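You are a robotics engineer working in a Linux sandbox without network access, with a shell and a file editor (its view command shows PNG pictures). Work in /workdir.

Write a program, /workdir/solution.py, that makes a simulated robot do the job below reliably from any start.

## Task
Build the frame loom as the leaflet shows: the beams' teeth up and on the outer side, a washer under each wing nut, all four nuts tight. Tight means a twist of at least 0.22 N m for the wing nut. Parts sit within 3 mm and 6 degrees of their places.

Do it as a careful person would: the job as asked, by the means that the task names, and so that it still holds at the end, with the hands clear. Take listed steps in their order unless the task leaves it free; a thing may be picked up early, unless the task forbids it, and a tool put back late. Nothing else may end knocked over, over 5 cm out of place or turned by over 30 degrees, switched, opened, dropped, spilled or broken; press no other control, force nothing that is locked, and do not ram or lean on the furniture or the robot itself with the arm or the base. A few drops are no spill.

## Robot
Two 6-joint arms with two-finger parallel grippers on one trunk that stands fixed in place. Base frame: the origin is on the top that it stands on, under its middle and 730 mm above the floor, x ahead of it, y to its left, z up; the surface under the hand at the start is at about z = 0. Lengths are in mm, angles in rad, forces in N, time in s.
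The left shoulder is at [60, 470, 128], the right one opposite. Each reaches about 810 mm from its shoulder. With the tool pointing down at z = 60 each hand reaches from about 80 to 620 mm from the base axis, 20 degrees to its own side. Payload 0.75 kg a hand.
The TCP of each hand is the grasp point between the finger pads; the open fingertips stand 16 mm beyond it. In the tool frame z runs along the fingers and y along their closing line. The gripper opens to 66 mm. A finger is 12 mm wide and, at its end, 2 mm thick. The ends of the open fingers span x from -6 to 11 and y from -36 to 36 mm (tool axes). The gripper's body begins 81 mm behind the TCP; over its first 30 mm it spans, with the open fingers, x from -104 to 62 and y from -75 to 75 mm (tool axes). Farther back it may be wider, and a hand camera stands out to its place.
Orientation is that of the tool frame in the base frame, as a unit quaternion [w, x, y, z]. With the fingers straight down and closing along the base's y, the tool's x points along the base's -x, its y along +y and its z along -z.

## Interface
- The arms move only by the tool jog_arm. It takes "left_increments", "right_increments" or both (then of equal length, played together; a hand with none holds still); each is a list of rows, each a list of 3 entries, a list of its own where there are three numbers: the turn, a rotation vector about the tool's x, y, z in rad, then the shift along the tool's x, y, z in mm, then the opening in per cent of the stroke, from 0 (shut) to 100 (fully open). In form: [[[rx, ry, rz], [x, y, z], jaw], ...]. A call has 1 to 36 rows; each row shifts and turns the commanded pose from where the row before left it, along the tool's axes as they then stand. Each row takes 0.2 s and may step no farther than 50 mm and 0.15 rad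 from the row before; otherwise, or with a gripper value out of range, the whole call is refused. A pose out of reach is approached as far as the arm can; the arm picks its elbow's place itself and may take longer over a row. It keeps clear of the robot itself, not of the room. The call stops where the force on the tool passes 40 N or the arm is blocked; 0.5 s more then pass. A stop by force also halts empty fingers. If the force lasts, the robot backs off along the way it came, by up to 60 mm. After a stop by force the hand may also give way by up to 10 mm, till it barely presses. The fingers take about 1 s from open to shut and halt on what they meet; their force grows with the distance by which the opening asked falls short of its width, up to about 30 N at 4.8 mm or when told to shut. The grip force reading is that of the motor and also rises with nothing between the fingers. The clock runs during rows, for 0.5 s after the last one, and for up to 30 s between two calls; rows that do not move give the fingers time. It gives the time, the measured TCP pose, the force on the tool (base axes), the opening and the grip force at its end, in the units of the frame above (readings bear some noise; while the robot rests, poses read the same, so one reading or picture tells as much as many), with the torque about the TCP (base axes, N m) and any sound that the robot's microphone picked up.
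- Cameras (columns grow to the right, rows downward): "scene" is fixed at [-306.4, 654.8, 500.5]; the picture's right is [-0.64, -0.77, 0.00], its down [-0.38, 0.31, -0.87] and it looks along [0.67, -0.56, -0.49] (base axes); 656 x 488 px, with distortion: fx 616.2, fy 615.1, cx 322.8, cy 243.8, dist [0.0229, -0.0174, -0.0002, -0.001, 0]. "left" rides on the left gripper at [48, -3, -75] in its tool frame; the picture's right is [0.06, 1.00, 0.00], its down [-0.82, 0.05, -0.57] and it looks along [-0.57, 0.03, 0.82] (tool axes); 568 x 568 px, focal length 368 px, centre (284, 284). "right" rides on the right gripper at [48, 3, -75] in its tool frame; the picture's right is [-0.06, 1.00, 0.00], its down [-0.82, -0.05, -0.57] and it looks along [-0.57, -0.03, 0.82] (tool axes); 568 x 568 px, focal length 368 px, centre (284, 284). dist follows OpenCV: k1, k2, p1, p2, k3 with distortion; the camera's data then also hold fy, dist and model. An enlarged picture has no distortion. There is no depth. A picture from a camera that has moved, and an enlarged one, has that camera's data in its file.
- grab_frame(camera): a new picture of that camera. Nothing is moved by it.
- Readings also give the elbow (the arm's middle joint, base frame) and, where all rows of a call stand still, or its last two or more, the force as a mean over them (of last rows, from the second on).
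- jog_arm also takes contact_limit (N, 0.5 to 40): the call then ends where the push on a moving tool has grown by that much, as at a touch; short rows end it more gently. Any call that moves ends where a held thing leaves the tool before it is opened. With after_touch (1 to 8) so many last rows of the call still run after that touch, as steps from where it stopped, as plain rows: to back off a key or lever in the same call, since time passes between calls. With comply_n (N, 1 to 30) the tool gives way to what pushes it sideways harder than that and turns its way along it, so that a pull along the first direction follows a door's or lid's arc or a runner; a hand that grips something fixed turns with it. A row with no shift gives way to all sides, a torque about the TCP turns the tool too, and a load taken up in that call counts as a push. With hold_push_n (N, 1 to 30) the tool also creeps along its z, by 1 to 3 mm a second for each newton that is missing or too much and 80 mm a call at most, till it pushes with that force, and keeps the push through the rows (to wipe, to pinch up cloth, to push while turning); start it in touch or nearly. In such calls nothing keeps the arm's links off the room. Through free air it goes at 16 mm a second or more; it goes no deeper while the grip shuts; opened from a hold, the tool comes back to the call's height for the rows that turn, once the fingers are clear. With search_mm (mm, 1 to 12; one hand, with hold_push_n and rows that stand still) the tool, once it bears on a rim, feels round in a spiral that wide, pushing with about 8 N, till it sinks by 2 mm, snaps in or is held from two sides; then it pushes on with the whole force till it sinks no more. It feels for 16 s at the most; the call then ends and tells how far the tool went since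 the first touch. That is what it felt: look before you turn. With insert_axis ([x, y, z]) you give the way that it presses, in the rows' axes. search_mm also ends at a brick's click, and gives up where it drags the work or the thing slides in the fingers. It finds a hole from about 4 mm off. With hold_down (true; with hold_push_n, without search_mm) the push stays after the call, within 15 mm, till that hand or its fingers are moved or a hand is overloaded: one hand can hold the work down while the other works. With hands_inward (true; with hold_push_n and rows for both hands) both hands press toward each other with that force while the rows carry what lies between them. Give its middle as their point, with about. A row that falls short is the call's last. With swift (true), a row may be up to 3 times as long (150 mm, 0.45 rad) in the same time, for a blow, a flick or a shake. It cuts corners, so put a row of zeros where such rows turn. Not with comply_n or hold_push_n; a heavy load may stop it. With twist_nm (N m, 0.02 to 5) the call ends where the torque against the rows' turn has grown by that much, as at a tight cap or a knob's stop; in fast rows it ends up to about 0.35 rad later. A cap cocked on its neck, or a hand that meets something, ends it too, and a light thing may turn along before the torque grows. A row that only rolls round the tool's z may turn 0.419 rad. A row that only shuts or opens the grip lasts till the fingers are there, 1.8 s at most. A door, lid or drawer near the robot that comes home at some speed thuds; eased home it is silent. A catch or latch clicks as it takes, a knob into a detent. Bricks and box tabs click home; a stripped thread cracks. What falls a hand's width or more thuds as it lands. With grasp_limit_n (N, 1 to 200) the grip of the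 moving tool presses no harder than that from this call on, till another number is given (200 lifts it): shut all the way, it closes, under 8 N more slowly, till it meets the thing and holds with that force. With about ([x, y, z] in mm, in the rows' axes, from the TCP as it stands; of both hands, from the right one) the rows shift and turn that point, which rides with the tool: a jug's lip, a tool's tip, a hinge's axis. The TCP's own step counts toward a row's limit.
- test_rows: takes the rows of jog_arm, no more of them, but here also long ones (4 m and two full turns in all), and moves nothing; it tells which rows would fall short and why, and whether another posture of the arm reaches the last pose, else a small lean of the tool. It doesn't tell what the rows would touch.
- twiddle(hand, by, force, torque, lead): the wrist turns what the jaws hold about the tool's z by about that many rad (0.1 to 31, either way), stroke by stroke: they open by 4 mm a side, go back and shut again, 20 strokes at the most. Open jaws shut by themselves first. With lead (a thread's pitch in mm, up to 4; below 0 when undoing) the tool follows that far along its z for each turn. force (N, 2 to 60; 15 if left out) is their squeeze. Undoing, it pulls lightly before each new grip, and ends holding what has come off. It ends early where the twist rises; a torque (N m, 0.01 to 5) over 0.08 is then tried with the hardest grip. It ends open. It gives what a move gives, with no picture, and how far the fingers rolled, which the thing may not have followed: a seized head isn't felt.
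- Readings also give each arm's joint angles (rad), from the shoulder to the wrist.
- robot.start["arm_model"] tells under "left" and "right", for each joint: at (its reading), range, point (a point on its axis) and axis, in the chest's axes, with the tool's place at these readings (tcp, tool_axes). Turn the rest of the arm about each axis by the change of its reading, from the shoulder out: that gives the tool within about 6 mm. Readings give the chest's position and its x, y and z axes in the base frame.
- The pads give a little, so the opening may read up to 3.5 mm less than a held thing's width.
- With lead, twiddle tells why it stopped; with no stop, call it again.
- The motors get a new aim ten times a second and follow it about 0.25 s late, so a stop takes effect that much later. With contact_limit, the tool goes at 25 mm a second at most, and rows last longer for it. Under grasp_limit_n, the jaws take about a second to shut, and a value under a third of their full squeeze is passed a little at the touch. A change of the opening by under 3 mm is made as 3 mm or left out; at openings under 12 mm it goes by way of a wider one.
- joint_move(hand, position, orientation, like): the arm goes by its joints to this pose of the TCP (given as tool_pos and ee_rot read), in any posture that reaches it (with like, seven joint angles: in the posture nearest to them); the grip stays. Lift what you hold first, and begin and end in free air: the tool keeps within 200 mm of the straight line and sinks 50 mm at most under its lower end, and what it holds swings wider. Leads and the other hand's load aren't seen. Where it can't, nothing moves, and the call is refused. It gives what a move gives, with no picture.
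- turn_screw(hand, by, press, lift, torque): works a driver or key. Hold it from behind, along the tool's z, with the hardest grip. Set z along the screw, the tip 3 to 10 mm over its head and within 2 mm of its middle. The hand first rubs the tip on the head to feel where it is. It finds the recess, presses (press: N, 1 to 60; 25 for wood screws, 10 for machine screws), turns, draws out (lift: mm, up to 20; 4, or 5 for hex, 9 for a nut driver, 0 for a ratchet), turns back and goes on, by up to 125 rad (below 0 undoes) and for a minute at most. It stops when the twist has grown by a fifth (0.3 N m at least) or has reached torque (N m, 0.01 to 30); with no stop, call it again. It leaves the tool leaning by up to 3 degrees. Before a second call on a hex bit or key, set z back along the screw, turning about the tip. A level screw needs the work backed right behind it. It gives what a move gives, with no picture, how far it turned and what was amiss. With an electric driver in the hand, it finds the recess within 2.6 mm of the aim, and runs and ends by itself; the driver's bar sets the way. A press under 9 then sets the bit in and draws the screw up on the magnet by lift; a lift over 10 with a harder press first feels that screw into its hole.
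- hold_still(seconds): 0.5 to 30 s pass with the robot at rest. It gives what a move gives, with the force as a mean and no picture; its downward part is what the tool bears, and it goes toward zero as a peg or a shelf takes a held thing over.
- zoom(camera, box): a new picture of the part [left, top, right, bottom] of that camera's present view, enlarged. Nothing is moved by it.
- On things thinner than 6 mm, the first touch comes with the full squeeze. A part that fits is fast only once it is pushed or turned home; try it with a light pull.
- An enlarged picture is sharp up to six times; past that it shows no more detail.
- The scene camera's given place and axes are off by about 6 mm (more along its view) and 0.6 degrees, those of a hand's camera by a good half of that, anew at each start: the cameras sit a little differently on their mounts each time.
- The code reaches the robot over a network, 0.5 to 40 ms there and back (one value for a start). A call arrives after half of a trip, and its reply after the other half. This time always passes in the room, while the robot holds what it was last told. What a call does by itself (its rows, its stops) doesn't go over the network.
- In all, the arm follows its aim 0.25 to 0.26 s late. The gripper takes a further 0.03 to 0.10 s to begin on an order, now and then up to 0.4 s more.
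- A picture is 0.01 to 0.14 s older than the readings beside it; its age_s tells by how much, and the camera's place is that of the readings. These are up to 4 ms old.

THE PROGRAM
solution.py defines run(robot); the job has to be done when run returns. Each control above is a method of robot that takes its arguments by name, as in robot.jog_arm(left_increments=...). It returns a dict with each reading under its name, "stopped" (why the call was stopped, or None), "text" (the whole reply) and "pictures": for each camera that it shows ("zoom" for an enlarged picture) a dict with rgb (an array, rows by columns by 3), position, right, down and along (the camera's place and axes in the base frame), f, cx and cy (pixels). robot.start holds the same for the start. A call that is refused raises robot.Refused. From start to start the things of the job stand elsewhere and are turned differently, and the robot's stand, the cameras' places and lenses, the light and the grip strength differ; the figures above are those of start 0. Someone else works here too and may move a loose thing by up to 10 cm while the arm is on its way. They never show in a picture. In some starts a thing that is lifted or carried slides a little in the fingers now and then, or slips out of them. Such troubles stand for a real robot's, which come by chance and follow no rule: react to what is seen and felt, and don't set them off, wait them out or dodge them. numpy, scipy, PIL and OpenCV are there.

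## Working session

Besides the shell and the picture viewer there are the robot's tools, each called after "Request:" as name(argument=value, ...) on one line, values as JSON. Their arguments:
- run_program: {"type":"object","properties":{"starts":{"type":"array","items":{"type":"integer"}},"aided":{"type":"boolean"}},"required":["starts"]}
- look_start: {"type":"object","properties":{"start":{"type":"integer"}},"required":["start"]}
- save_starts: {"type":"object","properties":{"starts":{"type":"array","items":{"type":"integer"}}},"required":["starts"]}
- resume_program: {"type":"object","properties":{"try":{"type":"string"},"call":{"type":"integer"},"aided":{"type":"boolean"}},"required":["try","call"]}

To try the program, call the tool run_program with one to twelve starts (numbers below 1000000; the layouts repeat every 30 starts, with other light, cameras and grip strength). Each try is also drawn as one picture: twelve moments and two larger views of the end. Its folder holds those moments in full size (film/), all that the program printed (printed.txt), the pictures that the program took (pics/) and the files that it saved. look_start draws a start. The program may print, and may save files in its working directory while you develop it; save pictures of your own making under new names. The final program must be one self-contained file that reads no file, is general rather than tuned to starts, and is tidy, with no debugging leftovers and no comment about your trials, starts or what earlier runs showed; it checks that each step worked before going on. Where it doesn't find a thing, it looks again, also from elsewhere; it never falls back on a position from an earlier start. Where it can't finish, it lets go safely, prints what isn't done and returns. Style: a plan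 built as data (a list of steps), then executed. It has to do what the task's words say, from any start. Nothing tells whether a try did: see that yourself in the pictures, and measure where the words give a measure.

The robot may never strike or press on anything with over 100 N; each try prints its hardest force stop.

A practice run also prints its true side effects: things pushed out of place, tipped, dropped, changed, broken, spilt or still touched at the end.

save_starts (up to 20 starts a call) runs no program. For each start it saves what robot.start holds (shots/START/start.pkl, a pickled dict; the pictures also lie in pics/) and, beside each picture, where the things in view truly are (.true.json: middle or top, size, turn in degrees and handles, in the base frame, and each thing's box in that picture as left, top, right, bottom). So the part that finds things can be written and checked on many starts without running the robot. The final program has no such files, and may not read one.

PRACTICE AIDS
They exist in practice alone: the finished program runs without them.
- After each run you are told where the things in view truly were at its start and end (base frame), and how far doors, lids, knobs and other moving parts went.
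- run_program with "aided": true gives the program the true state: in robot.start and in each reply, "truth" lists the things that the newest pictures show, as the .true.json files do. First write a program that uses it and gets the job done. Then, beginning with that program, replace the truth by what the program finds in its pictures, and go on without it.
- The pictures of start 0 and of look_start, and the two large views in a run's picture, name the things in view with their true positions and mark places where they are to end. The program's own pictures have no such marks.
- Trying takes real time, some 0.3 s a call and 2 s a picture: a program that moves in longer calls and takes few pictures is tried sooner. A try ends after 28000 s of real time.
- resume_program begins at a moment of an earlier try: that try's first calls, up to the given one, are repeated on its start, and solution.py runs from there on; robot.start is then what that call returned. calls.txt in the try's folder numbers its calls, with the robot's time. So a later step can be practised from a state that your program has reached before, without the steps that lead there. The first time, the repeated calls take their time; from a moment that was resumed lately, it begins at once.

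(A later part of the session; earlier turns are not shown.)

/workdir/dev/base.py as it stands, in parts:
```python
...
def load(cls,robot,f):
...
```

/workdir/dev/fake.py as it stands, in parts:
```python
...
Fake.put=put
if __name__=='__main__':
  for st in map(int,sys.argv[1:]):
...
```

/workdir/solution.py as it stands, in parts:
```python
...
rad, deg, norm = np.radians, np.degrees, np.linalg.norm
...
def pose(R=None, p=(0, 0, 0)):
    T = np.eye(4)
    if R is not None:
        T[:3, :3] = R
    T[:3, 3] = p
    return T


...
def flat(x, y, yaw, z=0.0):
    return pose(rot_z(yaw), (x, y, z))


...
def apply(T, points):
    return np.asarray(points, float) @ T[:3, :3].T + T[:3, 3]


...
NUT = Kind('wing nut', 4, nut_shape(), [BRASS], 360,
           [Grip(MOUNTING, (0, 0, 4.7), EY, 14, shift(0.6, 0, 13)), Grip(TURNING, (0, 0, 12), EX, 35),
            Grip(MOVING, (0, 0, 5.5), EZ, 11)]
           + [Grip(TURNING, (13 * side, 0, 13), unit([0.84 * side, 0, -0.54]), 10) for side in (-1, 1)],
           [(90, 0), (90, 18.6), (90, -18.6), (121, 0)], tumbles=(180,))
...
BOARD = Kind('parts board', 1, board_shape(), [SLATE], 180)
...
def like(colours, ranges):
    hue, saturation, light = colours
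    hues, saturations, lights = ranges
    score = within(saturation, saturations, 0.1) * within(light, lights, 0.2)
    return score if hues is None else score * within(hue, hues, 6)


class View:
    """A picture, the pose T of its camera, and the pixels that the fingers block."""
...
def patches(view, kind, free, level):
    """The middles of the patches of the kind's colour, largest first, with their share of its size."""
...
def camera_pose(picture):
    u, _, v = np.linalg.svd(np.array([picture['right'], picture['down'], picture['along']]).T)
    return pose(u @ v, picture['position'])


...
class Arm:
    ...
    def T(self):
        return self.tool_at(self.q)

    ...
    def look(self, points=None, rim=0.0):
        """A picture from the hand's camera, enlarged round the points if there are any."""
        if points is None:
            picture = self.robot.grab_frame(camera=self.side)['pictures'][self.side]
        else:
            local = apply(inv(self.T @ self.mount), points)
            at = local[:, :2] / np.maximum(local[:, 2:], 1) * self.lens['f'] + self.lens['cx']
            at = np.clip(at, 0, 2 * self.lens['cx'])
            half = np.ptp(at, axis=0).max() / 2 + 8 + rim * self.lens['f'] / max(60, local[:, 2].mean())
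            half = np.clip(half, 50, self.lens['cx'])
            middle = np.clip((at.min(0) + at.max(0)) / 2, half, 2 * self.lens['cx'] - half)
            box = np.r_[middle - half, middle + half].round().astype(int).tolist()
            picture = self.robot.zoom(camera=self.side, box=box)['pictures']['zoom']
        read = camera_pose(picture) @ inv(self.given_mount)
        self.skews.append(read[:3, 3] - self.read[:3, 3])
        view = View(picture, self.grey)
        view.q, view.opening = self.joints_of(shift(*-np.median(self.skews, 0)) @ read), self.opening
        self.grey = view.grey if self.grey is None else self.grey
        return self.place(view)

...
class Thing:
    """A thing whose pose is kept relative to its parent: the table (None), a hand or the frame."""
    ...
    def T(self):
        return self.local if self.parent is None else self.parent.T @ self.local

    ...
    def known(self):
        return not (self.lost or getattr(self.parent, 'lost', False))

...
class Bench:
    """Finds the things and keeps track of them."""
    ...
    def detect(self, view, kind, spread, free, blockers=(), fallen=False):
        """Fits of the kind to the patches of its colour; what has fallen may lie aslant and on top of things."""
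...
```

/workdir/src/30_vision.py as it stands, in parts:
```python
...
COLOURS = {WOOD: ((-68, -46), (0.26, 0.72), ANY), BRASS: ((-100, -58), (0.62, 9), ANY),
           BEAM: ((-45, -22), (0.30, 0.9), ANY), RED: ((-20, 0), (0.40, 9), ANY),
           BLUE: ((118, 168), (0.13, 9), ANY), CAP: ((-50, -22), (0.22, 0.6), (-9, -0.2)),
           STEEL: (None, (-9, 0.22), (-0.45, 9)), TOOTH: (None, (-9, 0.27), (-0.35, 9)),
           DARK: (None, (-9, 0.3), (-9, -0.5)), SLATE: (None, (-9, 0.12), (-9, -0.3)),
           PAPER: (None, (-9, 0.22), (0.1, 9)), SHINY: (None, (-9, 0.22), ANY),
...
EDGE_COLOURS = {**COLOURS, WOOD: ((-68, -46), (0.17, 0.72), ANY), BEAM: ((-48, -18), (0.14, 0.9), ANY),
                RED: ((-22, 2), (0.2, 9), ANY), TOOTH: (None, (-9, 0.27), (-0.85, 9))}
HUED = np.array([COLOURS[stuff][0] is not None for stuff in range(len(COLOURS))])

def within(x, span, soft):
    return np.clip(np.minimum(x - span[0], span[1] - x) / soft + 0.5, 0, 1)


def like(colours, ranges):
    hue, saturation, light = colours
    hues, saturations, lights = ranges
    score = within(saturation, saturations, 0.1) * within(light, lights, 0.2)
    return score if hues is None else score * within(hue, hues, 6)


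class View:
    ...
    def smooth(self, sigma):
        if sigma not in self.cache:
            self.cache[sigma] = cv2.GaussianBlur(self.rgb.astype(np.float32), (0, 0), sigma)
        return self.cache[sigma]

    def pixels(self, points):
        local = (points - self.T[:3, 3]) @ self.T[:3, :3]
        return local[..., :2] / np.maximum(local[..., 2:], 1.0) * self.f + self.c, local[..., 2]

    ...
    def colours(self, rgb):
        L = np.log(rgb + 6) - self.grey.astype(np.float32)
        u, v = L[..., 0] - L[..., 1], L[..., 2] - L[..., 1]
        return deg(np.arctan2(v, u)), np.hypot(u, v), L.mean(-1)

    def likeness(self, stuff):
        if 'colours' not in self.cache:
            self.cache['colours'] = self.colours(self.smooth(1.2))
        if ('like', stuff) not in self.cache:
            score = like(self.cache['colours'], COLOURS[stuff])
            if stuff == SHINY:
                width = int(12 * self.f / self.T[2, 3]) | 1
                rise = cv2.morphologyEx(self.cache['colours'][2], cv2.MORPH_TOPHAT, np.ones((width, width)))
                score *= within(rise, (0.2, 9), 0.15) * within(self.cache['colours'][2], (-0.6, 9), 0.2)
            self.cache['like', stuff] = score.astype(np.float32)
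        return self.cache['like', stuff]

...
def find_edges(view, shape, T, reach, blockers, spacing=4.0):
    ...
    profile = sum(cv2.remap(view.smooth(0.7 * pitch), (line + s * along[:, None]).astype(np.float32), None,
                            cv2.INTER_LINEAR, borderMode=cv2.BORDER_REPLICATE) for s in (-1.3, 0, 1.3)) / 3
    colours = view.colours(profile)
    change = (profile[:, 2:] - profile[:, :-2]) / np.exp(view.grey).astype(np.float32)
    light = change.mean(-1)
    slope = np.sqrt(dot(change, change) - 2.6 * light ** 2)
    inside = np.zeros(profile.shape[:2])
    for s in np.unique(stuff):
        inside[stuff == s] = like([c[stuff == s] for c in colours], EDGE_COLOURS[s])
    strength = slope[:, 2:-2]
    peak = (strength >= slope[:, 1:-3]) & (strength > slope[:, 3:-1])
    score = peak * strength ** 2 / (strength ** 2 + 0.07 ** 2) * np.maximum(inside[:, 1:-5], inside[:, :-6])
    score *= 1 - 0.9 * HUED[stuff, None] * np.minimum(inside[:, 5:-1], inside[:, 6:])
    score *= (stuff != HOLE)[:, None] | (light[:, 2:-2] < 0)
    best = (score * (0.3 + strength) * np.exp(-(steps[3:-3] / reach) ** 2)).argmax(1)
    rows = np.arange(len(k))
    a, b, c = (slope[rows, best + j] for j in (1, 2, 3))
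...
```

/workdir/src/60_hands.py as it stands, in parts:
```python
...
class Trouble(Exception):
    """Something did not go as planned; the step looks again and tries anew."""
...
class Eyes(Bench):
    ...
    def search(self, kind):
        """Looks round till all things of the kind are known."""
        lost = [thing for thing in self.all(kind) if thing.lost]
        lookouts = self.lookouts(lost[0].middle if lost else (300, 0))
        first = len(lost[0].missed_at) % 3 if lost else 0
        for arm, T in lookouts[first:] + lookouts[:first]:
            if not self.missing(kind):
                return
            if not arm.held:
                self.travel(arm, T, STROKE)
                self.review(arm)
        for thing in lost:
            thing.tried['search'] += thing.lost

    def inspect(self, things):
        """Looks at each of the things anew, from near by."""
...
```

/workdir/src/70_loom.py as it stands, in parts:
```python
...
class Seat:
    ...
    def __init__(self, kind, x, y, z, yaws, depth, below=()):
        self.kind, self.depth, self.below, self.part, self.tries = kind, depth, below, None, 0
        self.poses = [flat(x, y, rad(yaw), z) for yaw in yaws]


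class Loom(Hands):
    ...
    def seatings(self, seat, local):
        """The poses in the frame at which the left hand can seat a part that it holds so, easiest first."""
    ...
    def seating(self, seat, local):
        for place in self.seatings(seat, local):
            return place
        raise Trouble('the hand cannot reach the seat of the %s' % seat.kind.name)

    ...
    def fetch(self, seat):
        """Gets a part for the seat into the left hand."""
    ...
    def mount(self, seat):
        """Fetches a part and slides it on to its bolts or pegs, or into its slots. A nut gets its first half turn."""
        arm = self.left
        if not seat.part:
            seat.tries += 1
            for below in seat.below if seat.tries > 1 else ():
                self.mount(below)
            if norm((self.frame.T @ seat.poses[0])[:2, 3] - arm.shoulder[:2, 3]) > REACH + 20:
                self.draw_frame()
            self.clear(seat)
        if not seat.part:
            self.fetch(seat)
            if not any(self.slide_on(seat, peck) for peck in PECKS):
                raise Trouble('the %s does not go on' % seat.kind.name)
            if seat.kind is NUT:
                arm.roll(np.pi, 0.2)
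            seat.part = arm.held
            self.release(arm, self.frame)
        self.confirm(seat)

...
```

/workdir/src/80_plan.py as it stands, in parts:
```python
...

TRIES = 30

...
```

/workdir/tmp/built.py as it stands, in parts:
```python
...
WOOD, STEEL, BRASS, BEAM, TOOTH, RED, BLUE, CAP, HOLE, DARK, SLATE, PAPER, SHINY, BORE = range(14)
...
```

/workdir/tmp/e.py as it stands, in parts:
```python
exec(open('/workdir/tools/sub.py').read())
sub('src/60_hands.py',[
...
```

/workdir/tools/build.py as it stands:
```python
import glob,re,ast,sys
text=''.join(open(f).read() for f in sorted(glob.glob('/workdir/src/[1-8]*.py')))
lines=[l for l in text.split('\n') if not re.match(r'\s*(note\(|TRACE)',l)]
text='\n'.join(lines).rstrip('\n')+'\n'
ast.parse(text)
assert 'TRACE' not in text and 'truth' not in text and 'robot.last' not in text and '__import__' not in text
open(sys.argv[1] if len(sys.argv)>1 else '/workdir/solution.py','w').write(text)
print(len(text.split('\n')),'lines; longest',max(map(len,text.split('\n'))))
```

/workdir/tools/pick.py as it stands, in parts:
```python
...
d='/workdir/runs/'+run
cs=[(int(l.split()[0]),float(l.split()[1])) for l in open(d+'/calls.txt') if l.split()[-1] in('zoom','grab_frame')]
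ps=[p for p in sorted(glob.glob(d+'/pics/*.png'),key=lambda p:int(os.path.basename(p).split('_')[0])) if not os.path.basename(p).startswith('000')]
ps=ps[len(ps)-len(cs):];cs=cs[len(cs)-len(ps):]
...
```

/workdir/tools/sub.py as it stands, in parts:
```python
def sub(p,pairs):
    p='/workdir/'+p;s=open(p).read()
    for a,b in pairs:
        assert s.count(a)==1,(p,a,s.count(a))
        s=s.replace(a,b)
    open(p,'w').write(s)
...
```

View /workdir/tmp/b176.jpg

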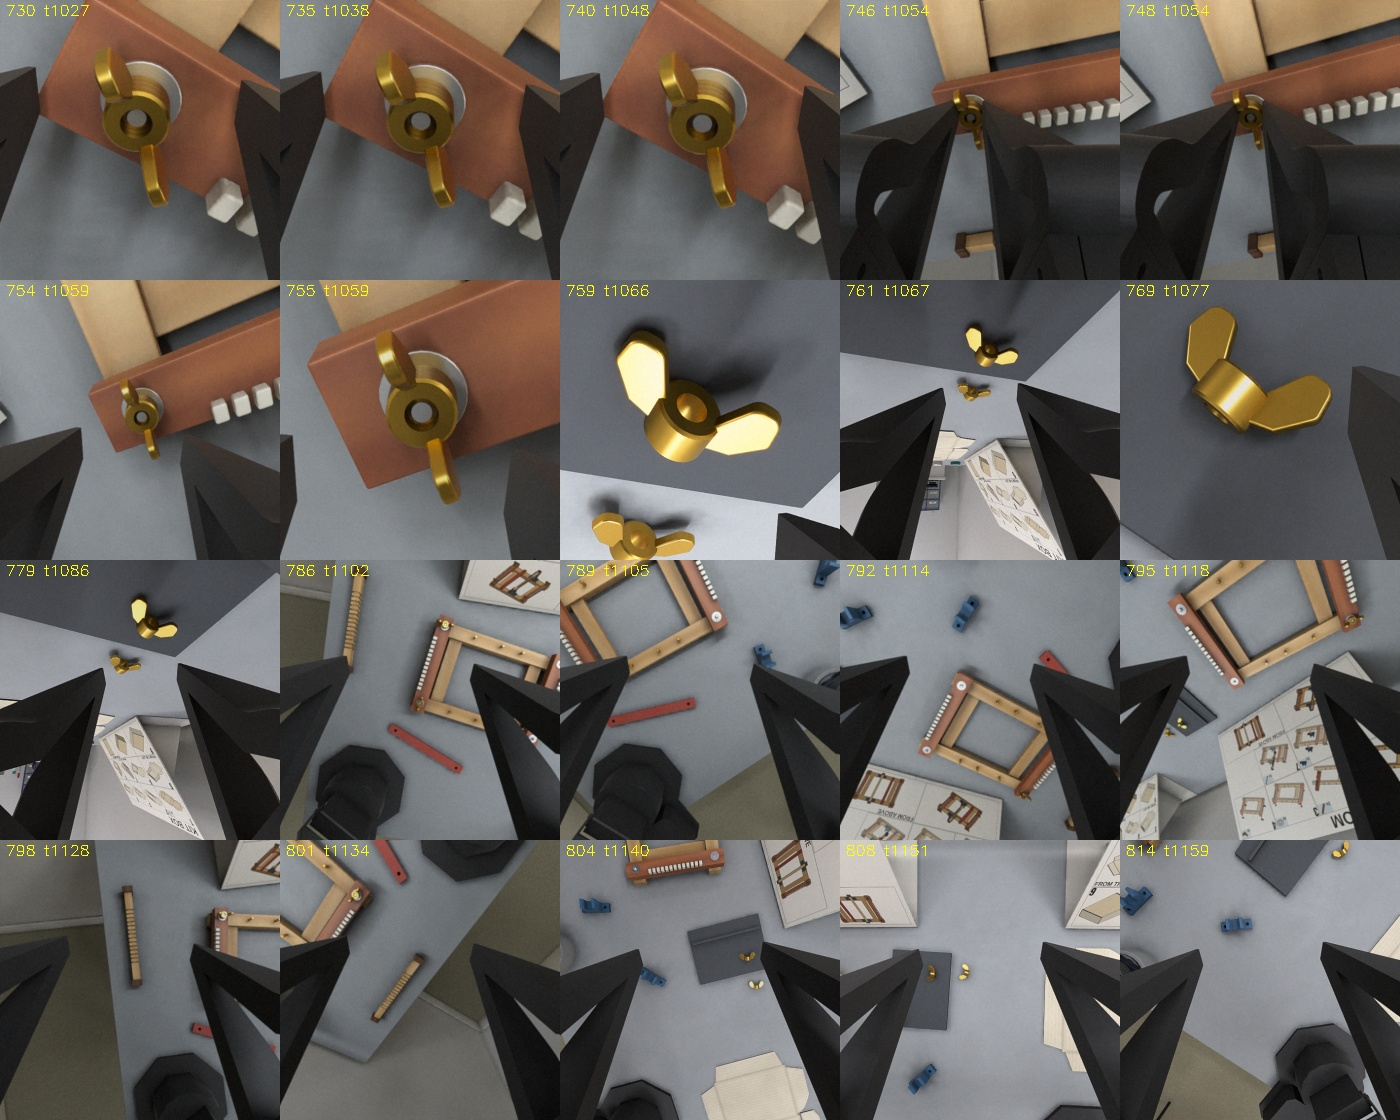

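```bash
cd /workdir; cat > tmp/t176.py <<'E'
import json,glob,os,cv2,numpy as np
exec(open('/workdir/solution.py').read())
d='/workdir/runs/056_start176'
cs=[(int(l.split()[0]),float(l.split()[1])) for l in open(d+'/calls.txt') if l.split()[-1] in('zoom','grab_frame')]
ps=[p for p in sorted(glob.glob(d+'/pics/*.png'),key=lambda p:int(os.path.basename(p).split('_')[0])) if not os.path.basename(p).startswith('000')]
ps=ps[len(ps)-len(cs):];cs=cs[len(cs)-len(ps):]
print(json.load(open(ps[-1][:-3]+'json')).keys())
b=Bench();b.things.append(Thing(BOARD,flat(404,-113,rad(-92))))
for (c,t),p in zip(cs,ps):
    if 1135<t<1330:
        j=json.load(open(p[:-3]+'json'));j=j.get('camera',j) if isinstance(j.get('camera'),dict) else j
        v=View(dict(rgb=cv2.imread(p)[:,:,::-1].copy(),f=j['f'],cx=j['cx'],cy=j['cy']),None)
        v.T=pose(np.c_[j['right'],j['down'],j['along']],np.array(j['position']))
        fs=b.detect(v,NUT,NUT.spread,~v.blocked,(),False)
        print(c,os.path.basename(p),[(apply(f.T,NUT.shape.middle).round().tolist(),round(f.share,2),round(float(f.fill),2)) for f in fs if f.T[1,3]<0], 'patches',[p.round().tolist()[:2] for _,p in patches(v,NUT,~v.blocked,0) if p[1]<-90])
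E
timeout 200 python3 tmp/t176.py; grep -n "seating(" src/*.py dev/*.py | grep -v final
```

```text
dict_keys(['position', 'right', 'down', 'along', 'f', 'cx', 'cy', 'age_s'])
804 859_right.png [([431.0, -149.0, 15.0], np.float64(0.91), 0.59)] patches [[433.0, -150.0]]
808 864_right.png [([449.0, -128.0, 15.0], np.float64(0.88), 0.57)] patches [[450.0, -127.0], [445.0, -201.0]]
811 867_right.png [([464.0, -133.0, 15.0], np.float64(1.0), 0.65)] patches [[466.0, -131.0], [462.0, -212.0]]
814 870_right.png [([446.0, -219.0, 7.0], np.float64(0.85), 0.57)] patches [[445.0, -219.0]]
817 873_right.png [] patches [[447.0, -239.0], [447.0, -169.0]]
820 876_right.png [([455.0, -151.0, 15.0], np.float64(0.89), 0.57)] patches [[457.0, -150.0], [453.0, -227.0]]
823 879_right.png [([457.0, -210.0, 7.0], np.float64(1.0), 0.61)] patches [[456.0, -213.0]]
826 882_right.png [] patches []
829 885_left.png [([435.0, -132.0, 15.0], np.float64(0.77), 0.6)] patches [[438.0, -139.0], [440.0, -196.0]]
832 888_left.png [] patches []
835 891_left.png [] patches [[430.0, -149.0], [425.0, -199.0]]
838 894_left.png [([437.0, -143.0, 16.0], np.float64(0.82), 0.7)] patches [[443.0, -151.0]]
841 898_left.png [([430.0, -139.0, 15.0], np.float64(0.77), 0.59)] patches [[435.0, -151.0], [429.0, -206.0]]
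844 901_left.png [] patches []
847 904_left.png [] patches []
850 907_left.png [] patches [[439.0, -163.0], [430.0, -219.0]]
854 911_right.png [([448.0, -146.0, 15.0], np.float64(0.8), 0.65)] patches [[449.0, -145.0], [447.0, -222.0]]
857 914_right.png [([452.0, -149.0, 15.0], np.float64(0.88), 0.75)] patches [[455.0, -149.0], [454.0, -223.0]]
860 917_right.png [([452.0, -142.0, 15.0], np.float64(1.0), 0.74)] patches [[456.0, -140.0], [439.0, -212.0]]
863 920_right.png [] patches [[440.0, -154.0]]
866 923_right.png [([447.0, -213.0, 7.0], np.float64(0.84), 0.76), ([446.0, -139.0, 15.0], np.float64(0.63), 0.62)] patches [[445.0, -212.0], [446.0, -139.0]]
869 926_right.png [([448.0, -145.0, 13.0], np.float64(0.86), 0.81)] patches [[448.0, -144.0], [447.0, -221.0]]
872 930_right.png [([449.0, -138.0, 14.0], np.float64(0.92), 0.79)] patches [[451.0, -136.0], [445.0, -212.0]]
875 933_right.png [] patches [[430.0, -209.0]]
879 937_left.png [] patches []
883 941_left.png [] patches []
886 944_left.png [] patches []
889 947_left.png [] patches []
892 950_left.png [] patches []
895 953_left.png [] patches [[443.0, -203.0], [442.0, -144.0]]
src/70_loom.py:44:    def seating(self, seat, local):
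src/70_loom.py:165:        place = self.seating(seat, thing.local)
```

```bash
cd /workdir; grep -n "grey" src/40_arm.py; cat > tmp/t176b.py <<'E'
exec(open('/workdir/tmp/t176.py').read().split('for (c,t),p in zip(cs,ps):')[0])
def mk(p,grey):
    j=json.load(open(p[:-3]+'json'))
    v=View(dict(rgb=cv2.imread(p)[:,:,::-1].copy(),f=j['f'],cx=j['cx'],cy=j['cy']),grey)
    v.T=pose(np.c_[j['right'],j['down'],j['along']],np.array(j['position']));return v
greys={s:mk(d+'/pics/000_%s.png'%s,None).grey for s in('left','right')}
print(greys)
m={c:p for (c,t),p in zip(cs,ps)}
rows=[]
for c in (759,769,804,808,811,814,817,820,823,854,857,860,866,869):
    p=m[c];v=mk(p,greys['left' if 'left' in p else 'right'])
    fs=b.detect(v,NUT,NUT.spread,~v.blocked,(),False) if c>800 else []
    print(c,v.grey.round(2),[(apply(f.T,NUT.shape.middle).round().tolist(),round(float(f.share),2),round(float(f.fill),2)) for f in fs if f.T[1,3]<0])
    if c in(759,804,808,817,854,869):
        if c>800:
            u=v.pixels(np.array([445,-175,10.]))[0].astype(int);sl=np.s_[max(0,u[1]-70):u[1]+70,max(0,u[0]-70):u[0]+70]
        else: sl=np.s_[:,:]
        h,s,l=v.colours(v.smooth(1.2))
        rows.append(np.vstack([cv2.resize(x,(230,230),interpolation=cv2.INTER_NEAREST) for x in (v.rgb[sl][:,:,::-1],np.dstack([(v.likeness(BRASS)[sl]*255).astype(np.uint8)]*3))]))
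        k=(s[sl]>0.25)&(h[sl]>-120)&(h[sl]<-40)
        pale=k&(s[sl]<0.62)&(l[sl]>0.2)
        print('   n',k.sum(),'pale',pale.sum(),'hue',np.percentile(h[sl][pale],[5,50,95]).round(),'sat',np.percentile(s[sl][pale],[5,50,95]).round(2),'light',np.percentile(l[sl][pale],[5,50,95]).round(2))
cv2.imwrite('/workdir/tmp/a.jpg',np.hstack(rows))
E
timeout 200 python3 tmp/t176b.py
```

```text
89:        self.errors, self.calibrated, self.skews, self.grey = np.zeros(len(DOUBTS)), False, [], None
269:        view = View(picture, self.grey)
271:        self.grey = view.grey if self.grey is None else self.grey
dict_keys(['position', 'right', 'down', 'along', 'f', 'cx', 'cy', 'age_s'])
{'left': array([4.82831374, 4.8598124 , 4.86753445]), 'right': array([5.14166356, 5.13579844, 5.14166356])}
759 [5.14 5.14 5.14] []
   n 43934 pale 6059 hue [-88. -86. -82.] sat [0.25 0.28 0.43] light [0.23 0.31 0.33]
769 [5.14 5.14 5.14] []
804 [4.97 4.97 4.97] []
   n 465 pale 2 hue [-79. -79. -79.] sat [0.25 0.25 0.25] light [0.25 0.27 0.3 ]
808 [5.09 5.08 5.09] []
   n 723 pale 54 hue [-85. -84. -83.] sat [0.39 0.48 0.54] light [0.21 0.24 0.26]
811 [5.07 5.06 5.07] [([464.0, -133.0, 15.0], 1.0, 0.62)]
814 [5.06 5.05 5.06] []
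817 [5.1 5.1 5.1] []
   n 578 pale 80 hue [-91. -89. -87.] sat [0.28 0.37 0.6 ] light [0.22 0.26 0.35]
820 [5.06 5.05 5.06] [([455.0, -151.0, 15.0], 0.83, 0.58)]
823 [5.12 5.11 5.12] [([457.0, -210.0, 7.0], 1.0, 0.58)]
854 [4.97 4.97 4.97] [([448.0, -146.0, 15.0], 0.78, 0.62)]
   n 1281 pale 285 hue [-86. -85. -79.] sat [0.26 0.49 0.54] light [0.23 0.32 0.42]
857 [5. 5. 5.] [([452.0, -149.0, 15.0], 0.82, 0.72)]
860 [5.1  5.09 5.1 ] [([452.0, -142.0, 15.0], 1.0, 0.72)]
866 [5.07 5.07 5.07] [([447.0, -213.0, 7.0], 0.82, 0.73), ([446.0, -139.0, 15.0], 0.63, 0.6)]
869 [5. 5. 5.] [([448.0, -145.0, 13.0], 0.85, 0.79)]
   n 2002 pale 227 hue [-87. -86. -80.] sat [0.27 0.31 0.44] light [0.23 0.36 0.38]
```

View /workdir/tmp/a.jpg

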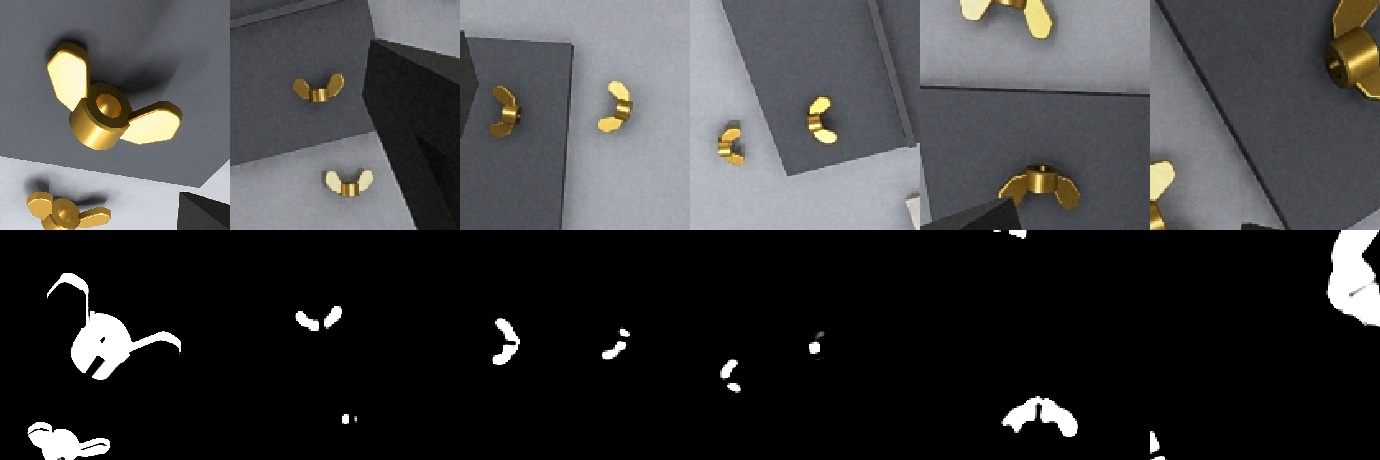

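```bash
cd /workdir; cat > tmp/glare.py <<'E'
import json,glob,os,cv2,numpy as np,random
from multiprocessing import Pool
exec(open('/workdir/solution.py').read())
G=((-100,-76),(0.22,9),(0.12,9))
def mk(p,grey):
    j=json.load(open(p[:-3]+'json'))
    v=View(dict(rgb=cv2.imread(p)[:,:,::-1].copy(),f=j['f'],cx=j['cx'],cy=j['cy']),grey)
    v.T=pose(np.c_[j['right'],j['down'],j['along']],np.array(j['position']));return v
def one(d):
    ps=sorted(glob.glob(d+'/pics/*_left.png')+glob.glob(d+'/pics/*_right.png'),key=lambda p:int(os.path.basename(p).split('_')[0]))[2:]
    greys={};out=[]
    for p in ps[:32:2]+random.Random(1).sample(ps[32:],min(6,len(ps[32:]))):
        s='left' if 'left' in p else 'right'
        v=mk(p,greys.get(s));greys.setdefault(s,v.grey)
        old=v.likeness(BRASS)>0.5;new=(like(v.cache['colours'],G)>0.5)&~old
        out.append((int(new.sum()),p,v.grey))
    return sorted(out,key=lambda o:-o[0])
if __name__=='__main__':
    ds=sorted(glob.glob('/workdir/runs/05[2-6]_*'))
    with Pool(6) as P: R=P.map(one,ds)
    allv=np.array([o[0] for r in R for o in r]);print(len(allv),np.percentile(allv,[50,75,90,97,99,100]))
    top=sorted([r[0] for r in R],key=lambda o:-o[0])[:20];ims=[]
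    for n,p,g in top:
        v=mk(p,g);v.grey=g;old=v.likeness(BRASS)>0.5;new=(like(v.cache['colours'],G)>0.5)&~old
        im=v.rgb[:,:,::-1].copy();im[new]=(255,0,255);im=cv2.resize(im,(284,284),interpolation=cv2.INTER_AREA)
        cv2.putText(im,'%s %d'%(p.split('/')[3][9:],n),(5,15),0,.5,(0,255,255));ims.append(im)
    cv2.imwrite('/workdir/tmp/a.jpg',np.vstack([np.hstack(ims[i:i+5]) for i in range(0,20,5)]))
E
nproc; time timeout 300 python3 tmp/glare.py; cat tools/fits.py | head -30; ls runs/053_start99/fits | head -3; ls runs/05[0-3]*/fits | wc -l; grep -n "fits" dev/base.py
```

```text
2
1232 [  0.     6.    28.    97.28 307.52 847.  ]
import sys,cv2,numpy as np
run,size,cols=sys.argv[1],int(sys.argv[2]),int(sys.argv[3]);ims=[]
for n in sys.argv[4:]:
    r=run
    if ':' in n: r,n=n.split(':')
    im=cv2.resize(cv2.imread(f'/workdir/runs/{r}/fits/{int(n):04d}.jpg'),(size,size),interpolation=cv2.INTER_AREA);cv2.putText(im,n,(4,16),0,.55,(0,0,255),2);ims.append(im)
while len(ims)%cols: ims.append(0*ims[0])
cv2.imwrite('/workdir/tmp/a.jpg',np.vstack([np.hstack(ims[i:i+cols]) for i in range(0,len(ims),cols)]),[1,90])
0105.jpg
0115.jpg
0116.jpg
2843
43:        v,t,f=a[:3];os.makedirs('fits',exist_ok=True)
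44:        im=draw(v,t.shape,t.T,col=(255,0,0));cv2.imwrite(f'fits/{n:04d}.jpg',draw(v,t.shape,f.T,im)[...,::-1])
real	0m18.518s
user	0m30.312s
sys	0m4.242s
```

View /workdir/tmp/a.jpg

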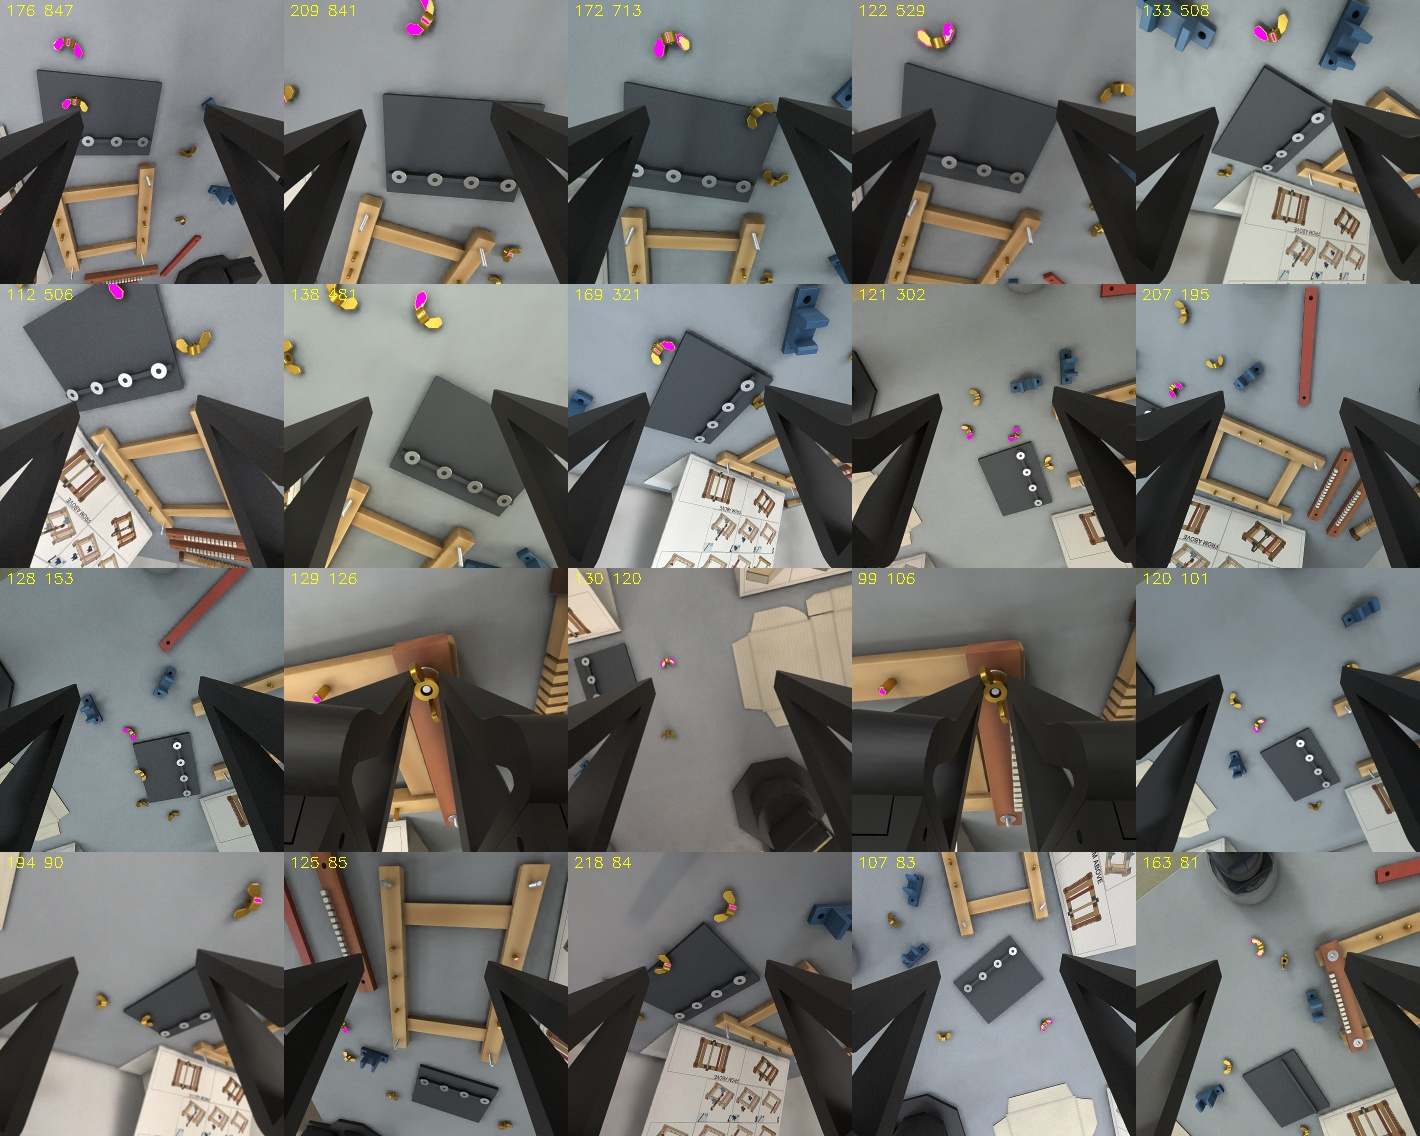

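```bash
cd /workdir; cp -r src src_v2; python3 - <<'E'
exec(open('/workdir/tools/sub.py').read())
sub('/workdir/src/30_vision.py',[
("HUED = np.array(", "# brass that mirrors a lamp is pale\nGLARE = {BRASS: ((-100, -76), (0.22, 9), (0.12, 9))}\nHUED = np.array("),
('''def like(colours, ranges):
    hue, saturation, light = colours
    hues, saturations, lights = ranges
    score = within(saturation, saturations, 0.1) * within(light, lights, 0.2)
    return score if hues is None else score * within(hue, hues, 6)
''','''def suits(colours, ranges):
    hue, saturation, light = colours
    hues, saturations, lights = ranges
    score = within(saturation, saturations, 0.1) * within(light, lights, 0.2)
    return score if hues is None else score * within(hue, hues, 6)


def like(colours, stuff, table):
    score = suits(colours, table[stuff])
    return np.maximum(score, suits(colours, GLARE[stuff])) if stuff in GLARE else score
'''),
("like(self.cache['colours'], COLOURS[stuff])","like(self.cache['colours'], stuff, COLOURS)"),
("for c in colours], EDGE_COLOURS[s])","for c in colours], s, EDGE_COLOURS)"),
])
sub('/workdir/src/60_hands.py',[
('''        """Looks round till all things of the kind are known."""''','''        """Looks round till all things of the kind are known; failing that, places given up are open again."""'''),
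("            thing.tried['search'] += thing.lost\n","            thing.tried['search'] += thing.lost\n            thing.missed_at = []\n"),
])
sub('/workdir/src/70_loom.py',[
("self.kind, self.depth, self.below, self.part, self.tries = kind, depth, below, None, 0",
 "self.kind, self.depth, self.below, self.part, self.tries, self.offers = kind, depth, below, None, 0, 0"),
('''    def seating(self, seat, local):
        for place in self.seatings(seat, local):
            return place
        raise Trouble('the hand cannot reach the seat of the %s' % seat.kind.name)
''','''    def seating(self, seat, local):
        """The easiest seating; after two offers in vain the next one, from which the frame shows otherwise."""
        places = list(islice(self.seatings(seat, local), 1 + (seat.offers - 1) // 2 % 3))
        if not places:
            raise Trouble('the hand cannot reach the seat of the %s' % seat.kind.name)
        return places[-1]
'''),
("            self.fetch(seat)\n            if not any(","            self.fetch(seat)\n            seat.offers += 1\n            if not any("),
])
sub('/workdir/src/80_plan.py',[("TRIES = 30","TRIES = 45")])
E
grep -n "like(" src/*.py | grep -v likeness; python3 tools/build.py; diff dev/final_v2.py solution.py; timeout 100 python3 tmp/t176b.py | grep -v "   n"; (timeout 250 python3 dev/fake.py 29 | tail -3) & (timeout 250 python3 dev/fake.py 26 | tail -3); wait
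```

```text
src/30_vision.py:24:def like(colours, ranges):
src/30_vision.py:61:        rays = np.concatenate([xy, np.ones_like(xy[..., :1])], -1) @ self.T[:3, :3].T
src/30_vision.py:73:            score = like(self.cache['colours'], COLOURS[stuff])
src/30_vision.py:136:        inside[stuff == s] = like([c[stuff == s] for c in colours], EDGE_COLOURS[s])
src/50_bench.py:66:def turned_like(T, other):
src/60_hands.py:374:            T = turned_like(place, thing.T) @ inv(thing.local)
src/60_hands.py:383:        self.put(hold.arm, turned_like(place, hand @ hold.thing.local))
2322 lines; longest 134
dict_keys(['position', 'right', 'down', 'along', 'f', 'cx', 'cy', 'age_s'])
{'left': array([4.82831374, 4.8598124 , 4.86753445]), 'right': array([5.14166356, 5.13579844, 5.14166356])}
759 [5.14 5.14 5.14] []
769 [5.14 5.14 5.14] []
804 [4.97 4.97 4.97] []
808 [5.09 5.08 5.09] []
811 [5.07 5.06 5.07] [([464.0, -133.0, 15.0], 1.0, 0.62)]
814 [5.06 5.05 5.06] []
817 [5.1 5.1 5.1] []
820 [5.06 5.05 5.06] [([455.0, -151.0, 15.0], 0.83, 0.58)]
823 [5.12 5.11 5.12] [([457.0, -210.0, 7.0], 1.0, 0.58)]
854 [4.97 4.97 4.97] [([448.0, -146.0, 15.0], 0.78, 0.62)]
857 [5. 5. 5.] [([452.0, -149.0, 15.0], 0.82, 0.72)]
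860 [5.1  5.09 5.1 ] [([452.0, -142.0, 15.0], 1.0, 0.72)]
866 [5.07 5.07 5.07] [([447.0, -213.0, 7.0], 0.82, 0.73), ([446.0, -139.0, 15.0], 0.63, 0.6)]
869 [5. 5. 5.] [([448.0, -145.0, 13.0], 0.85, 0.79)]
26 7s 498 F:-70,70,-12 M:nutl F:-70,70,-12 p p p p S:nutl36/22/3 S:nutr36/22/4 S:nutr-36/22/4 S:nutr36/22/4 M:blockr
29 8s 551 F:-50,110,0 M:nutl F:-50,110,0 M:barl F:-50,110,0 M:stickl F:-50,110,0 p p p p S:nutl36/22/4 S:nutl-36/22/3 S:nutr-36/22/3 S:nutr36/15/1 M:blockl M:blockr
Traceback (most recent call last):
  File "<stdin>", line 2, in <module>
  File "<string>", line 2, in sub
FileNotFoundError: [Errno 2] No such file or directory: '/workdir//workdir/src/30_vision.py'
```

```bash
cd /workdir; python3 - <<'E'
exec(open('/workdir/tools/sub.py').read())
sub('src/30_vision.py',[
("HUED = np.array(", "# brass that mirrors a lamp is pale\nGLARE = {BRASS: ((-100, -76), (0.22, 9), (0.12, 9))}\nHUED = np.array("),
('''def like(colours, ranges):
    hue, saturation, light = colours
    hues, saturations, lights = ranges
    score = within(saturation, saturations, 0.1) * within(light, lights, 0.2)
    return score if hues is None else score * within(hue, hues, 6)
''','''def suits(colours, ranges):
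    hue, saturation, light = colours
    hues, saturations, lights = ranges
    score = within(saturation, saturations, 0.1) * within(light, lights, 0.2)
    return score if hues is None else score * within(hue, hues, 6)


def like(colours, stuff, table):
    score = suits(colours, table[stuff])
    return np.maximum(score, suits(colours, GLARE[stuff])) if stuff in GLARE else score
'''),
("like(self.cache['colours'], COLOURS[stuff])","like(self.cache['colours'], stuff, COLOURS)"),
("for c in colours], EDGE_COLOURS[s])","for c in colours], s, EDGE_COLOURS)"),
])
sub('src/60_hands.py',[
('''        """Looks round till all things of the kind are known."""''','''        """Looks round till all things of the kind are known; failing that, places given up are open again."""'''),
("            thing.tried['search'] += thing.lost\n","            thing.tried['search'] += thing.lost\n            thing.missed_at = []\n"),
])
sub('src/70_loom.py',[
("self.kind, self.depth, self.below, self.part, self.tries = kind, depth, below, None, 0",
 "self.kind, self.depth, self.below, self.part, self.tries, self.offers = kind, depth, below, None, 0, 0"),
('''    def seating(self, seat, local):
        for place in self.seatings(seat, local):
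            return place
        raise Trouble('the hand cannot reach the seat of the %s' % seat.kind.name)
''','''    def seating(self, seat, local):
        """The easiest seating; after two offers in vain the next one, from which the frame shows otherwise."""
        places = list(islice(self.seatings(seat, local), 1 + (seat.offers - 1) // 2 % 3))
        if not places:
            raise Trouble('the hand cannot reach the seat of the %s' % seat.kind.name)
        return places[-1]
'''),
("            self.fetch(seat)\n            if not any(","            self.fetch(seat)\n            seat.offers += 1\n            if not any("),
])
sub('src/80_plan.py',[("TRIES = 30","TRIES = 45")])
E
python3 tools/build.py; diff dev/final_v2.py solution.py; timeout 100 python3 tmp/t176b.py | grep -v "   n"; (timeout 250 python3 dev/fake.py 29 | tail -3) & (timeout 250 python3 dev/fake.py 26 | tail -3); wait
```

```text
2333 lines; longest 134
425a426,427
> # brass that mirrors a lamp is pale
> GLARE = {BRASS: ((-100, -76), (0.22, 9), (0.12, 9))}
433c435
< def like(colours, ranges):
---
> def suits(colours, ranges):
439a442,446
> def like(colours, stuff, table):
>     score = suits(colours, table[stuff])
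>     return np.maximum(score, suits(colours, GLARE[stuff])) if stuff in GLARE else score
> 
> 
482c489
<             score = like(self.cache['colours'], COLOURS[stuff])
---
>             score = like(self.cache['colours'], stuff, COLOURS)
545c552
<         inside[stuff == s] = like([c[stuff == s] for c in colours], EDGE_COLOURS[s])
---
>         inside[stuff == s] = like([c[stuff == s] for c in colours], s, EDGE_COLOURS)
1502c1509
<         """Looks round till all things of the kind are known."""
---
>         """Looks round till all things of the kind are known; failing that, places given up are open again."""
1513a1521
>             thing.missed_at = []
1858c1866
<         self.kind, self.depth, self.below, self.part, self.tries = kind, depth, below, None, 0
---
>         self.kind, self.depth, self.below, self.part, self.tries, self.offers = kind, depth, below, None, 0, 0
1889,1891c1897,1901
<         for place in self.seatings(seat, local):
<             return place
<         raise Trouble('the hand cannot reach the seat of the %s' % seat.kind.name)
---
>         """The easiest seating; after two offers in vain the next one, from which the frame shows otherwise."""
>         places = list(islice(self.seatings(seat, local), 1 + (seat.offers - 1) // 2 % 3))
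>         if not places:
>             raise Trouble('the hand cannot reach the seat of the %s' % seat.kind.name)
>         return places[-1]
2086a2097
>             seat.offers += 1
2276c2287
< TRIES = 30
---
> TRIES = 45
dict_keys(['position', 'right', 'down', 'along', 'f', 'cx', 'cy', 'age_s'])
{'left': array([4.82831374, 4.8598124 , 4.86753445]), 'right': array([5.14166356, 5.13579844, 5.14166356])}
759 [5.14 5.14 5.14] []
769 [5.14 5.14 5.14] []
804 [4.97 4.97 4.97] []
808 [5.09 5.08 5.09] []
811 [5.07 5.06 5.07] [([464.0, -133.0, 15.0], 1.0, 0.62)]
814 [5.06 5.05 5.06] []
817 [5.1 5.1 5.1] []
820 [5.06 5.05 5.06] [([455.0, -151.0, 15.0], 0.83, 0.58)]
823 [5.12 5.11 5.12] [([457.0, -210.0, 7.0], 1.0, 0.58)]
854 [4.97 4.97 4.97] [([449.0, -218.0, 7.0], 0.96, 0.68), ([448.0, -146.0, 15.0], 0.8, 0.63)]
857 [5. 5. 5.] [([452.0, -149.0, 15.0], 0.88, 0.74)]
860 [5.1  5.09 5.1 ] [([452.0, -142.0, 15.0], 1.0, 0.72)]
866 [5.07 5.07 5.07] [([448.0, -139.0, 15.0], 0.93, 0.77), ([447.0, -213.0, 7.0], 0.84, 0.78)]
869 [5. 5. 5.] [([448.0, -145.0, 13.0], 0.85, 0.8), ([449.0, -217.0, 7.0], 0.94, 0.74)]
26 7s 498 F:-70,70,-12 M:nutl F:-70,70,-12 p p p p S:nutl36/22/3 S:nutr36/22/4 S:nutr-36/22/4 S:nutr36/22/4 M:blockr
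29 9s 551 F:-50,110,0 M:nutl F:-50,110,0 M:barl F:-50,110,0 M:stickl F:-50,110,0 p p p p S:nutl36/22/4 S:nutl-36/22/3 S:nutr-36/22/3 S:nutr36/15/1 M:blockl M:blockr
```

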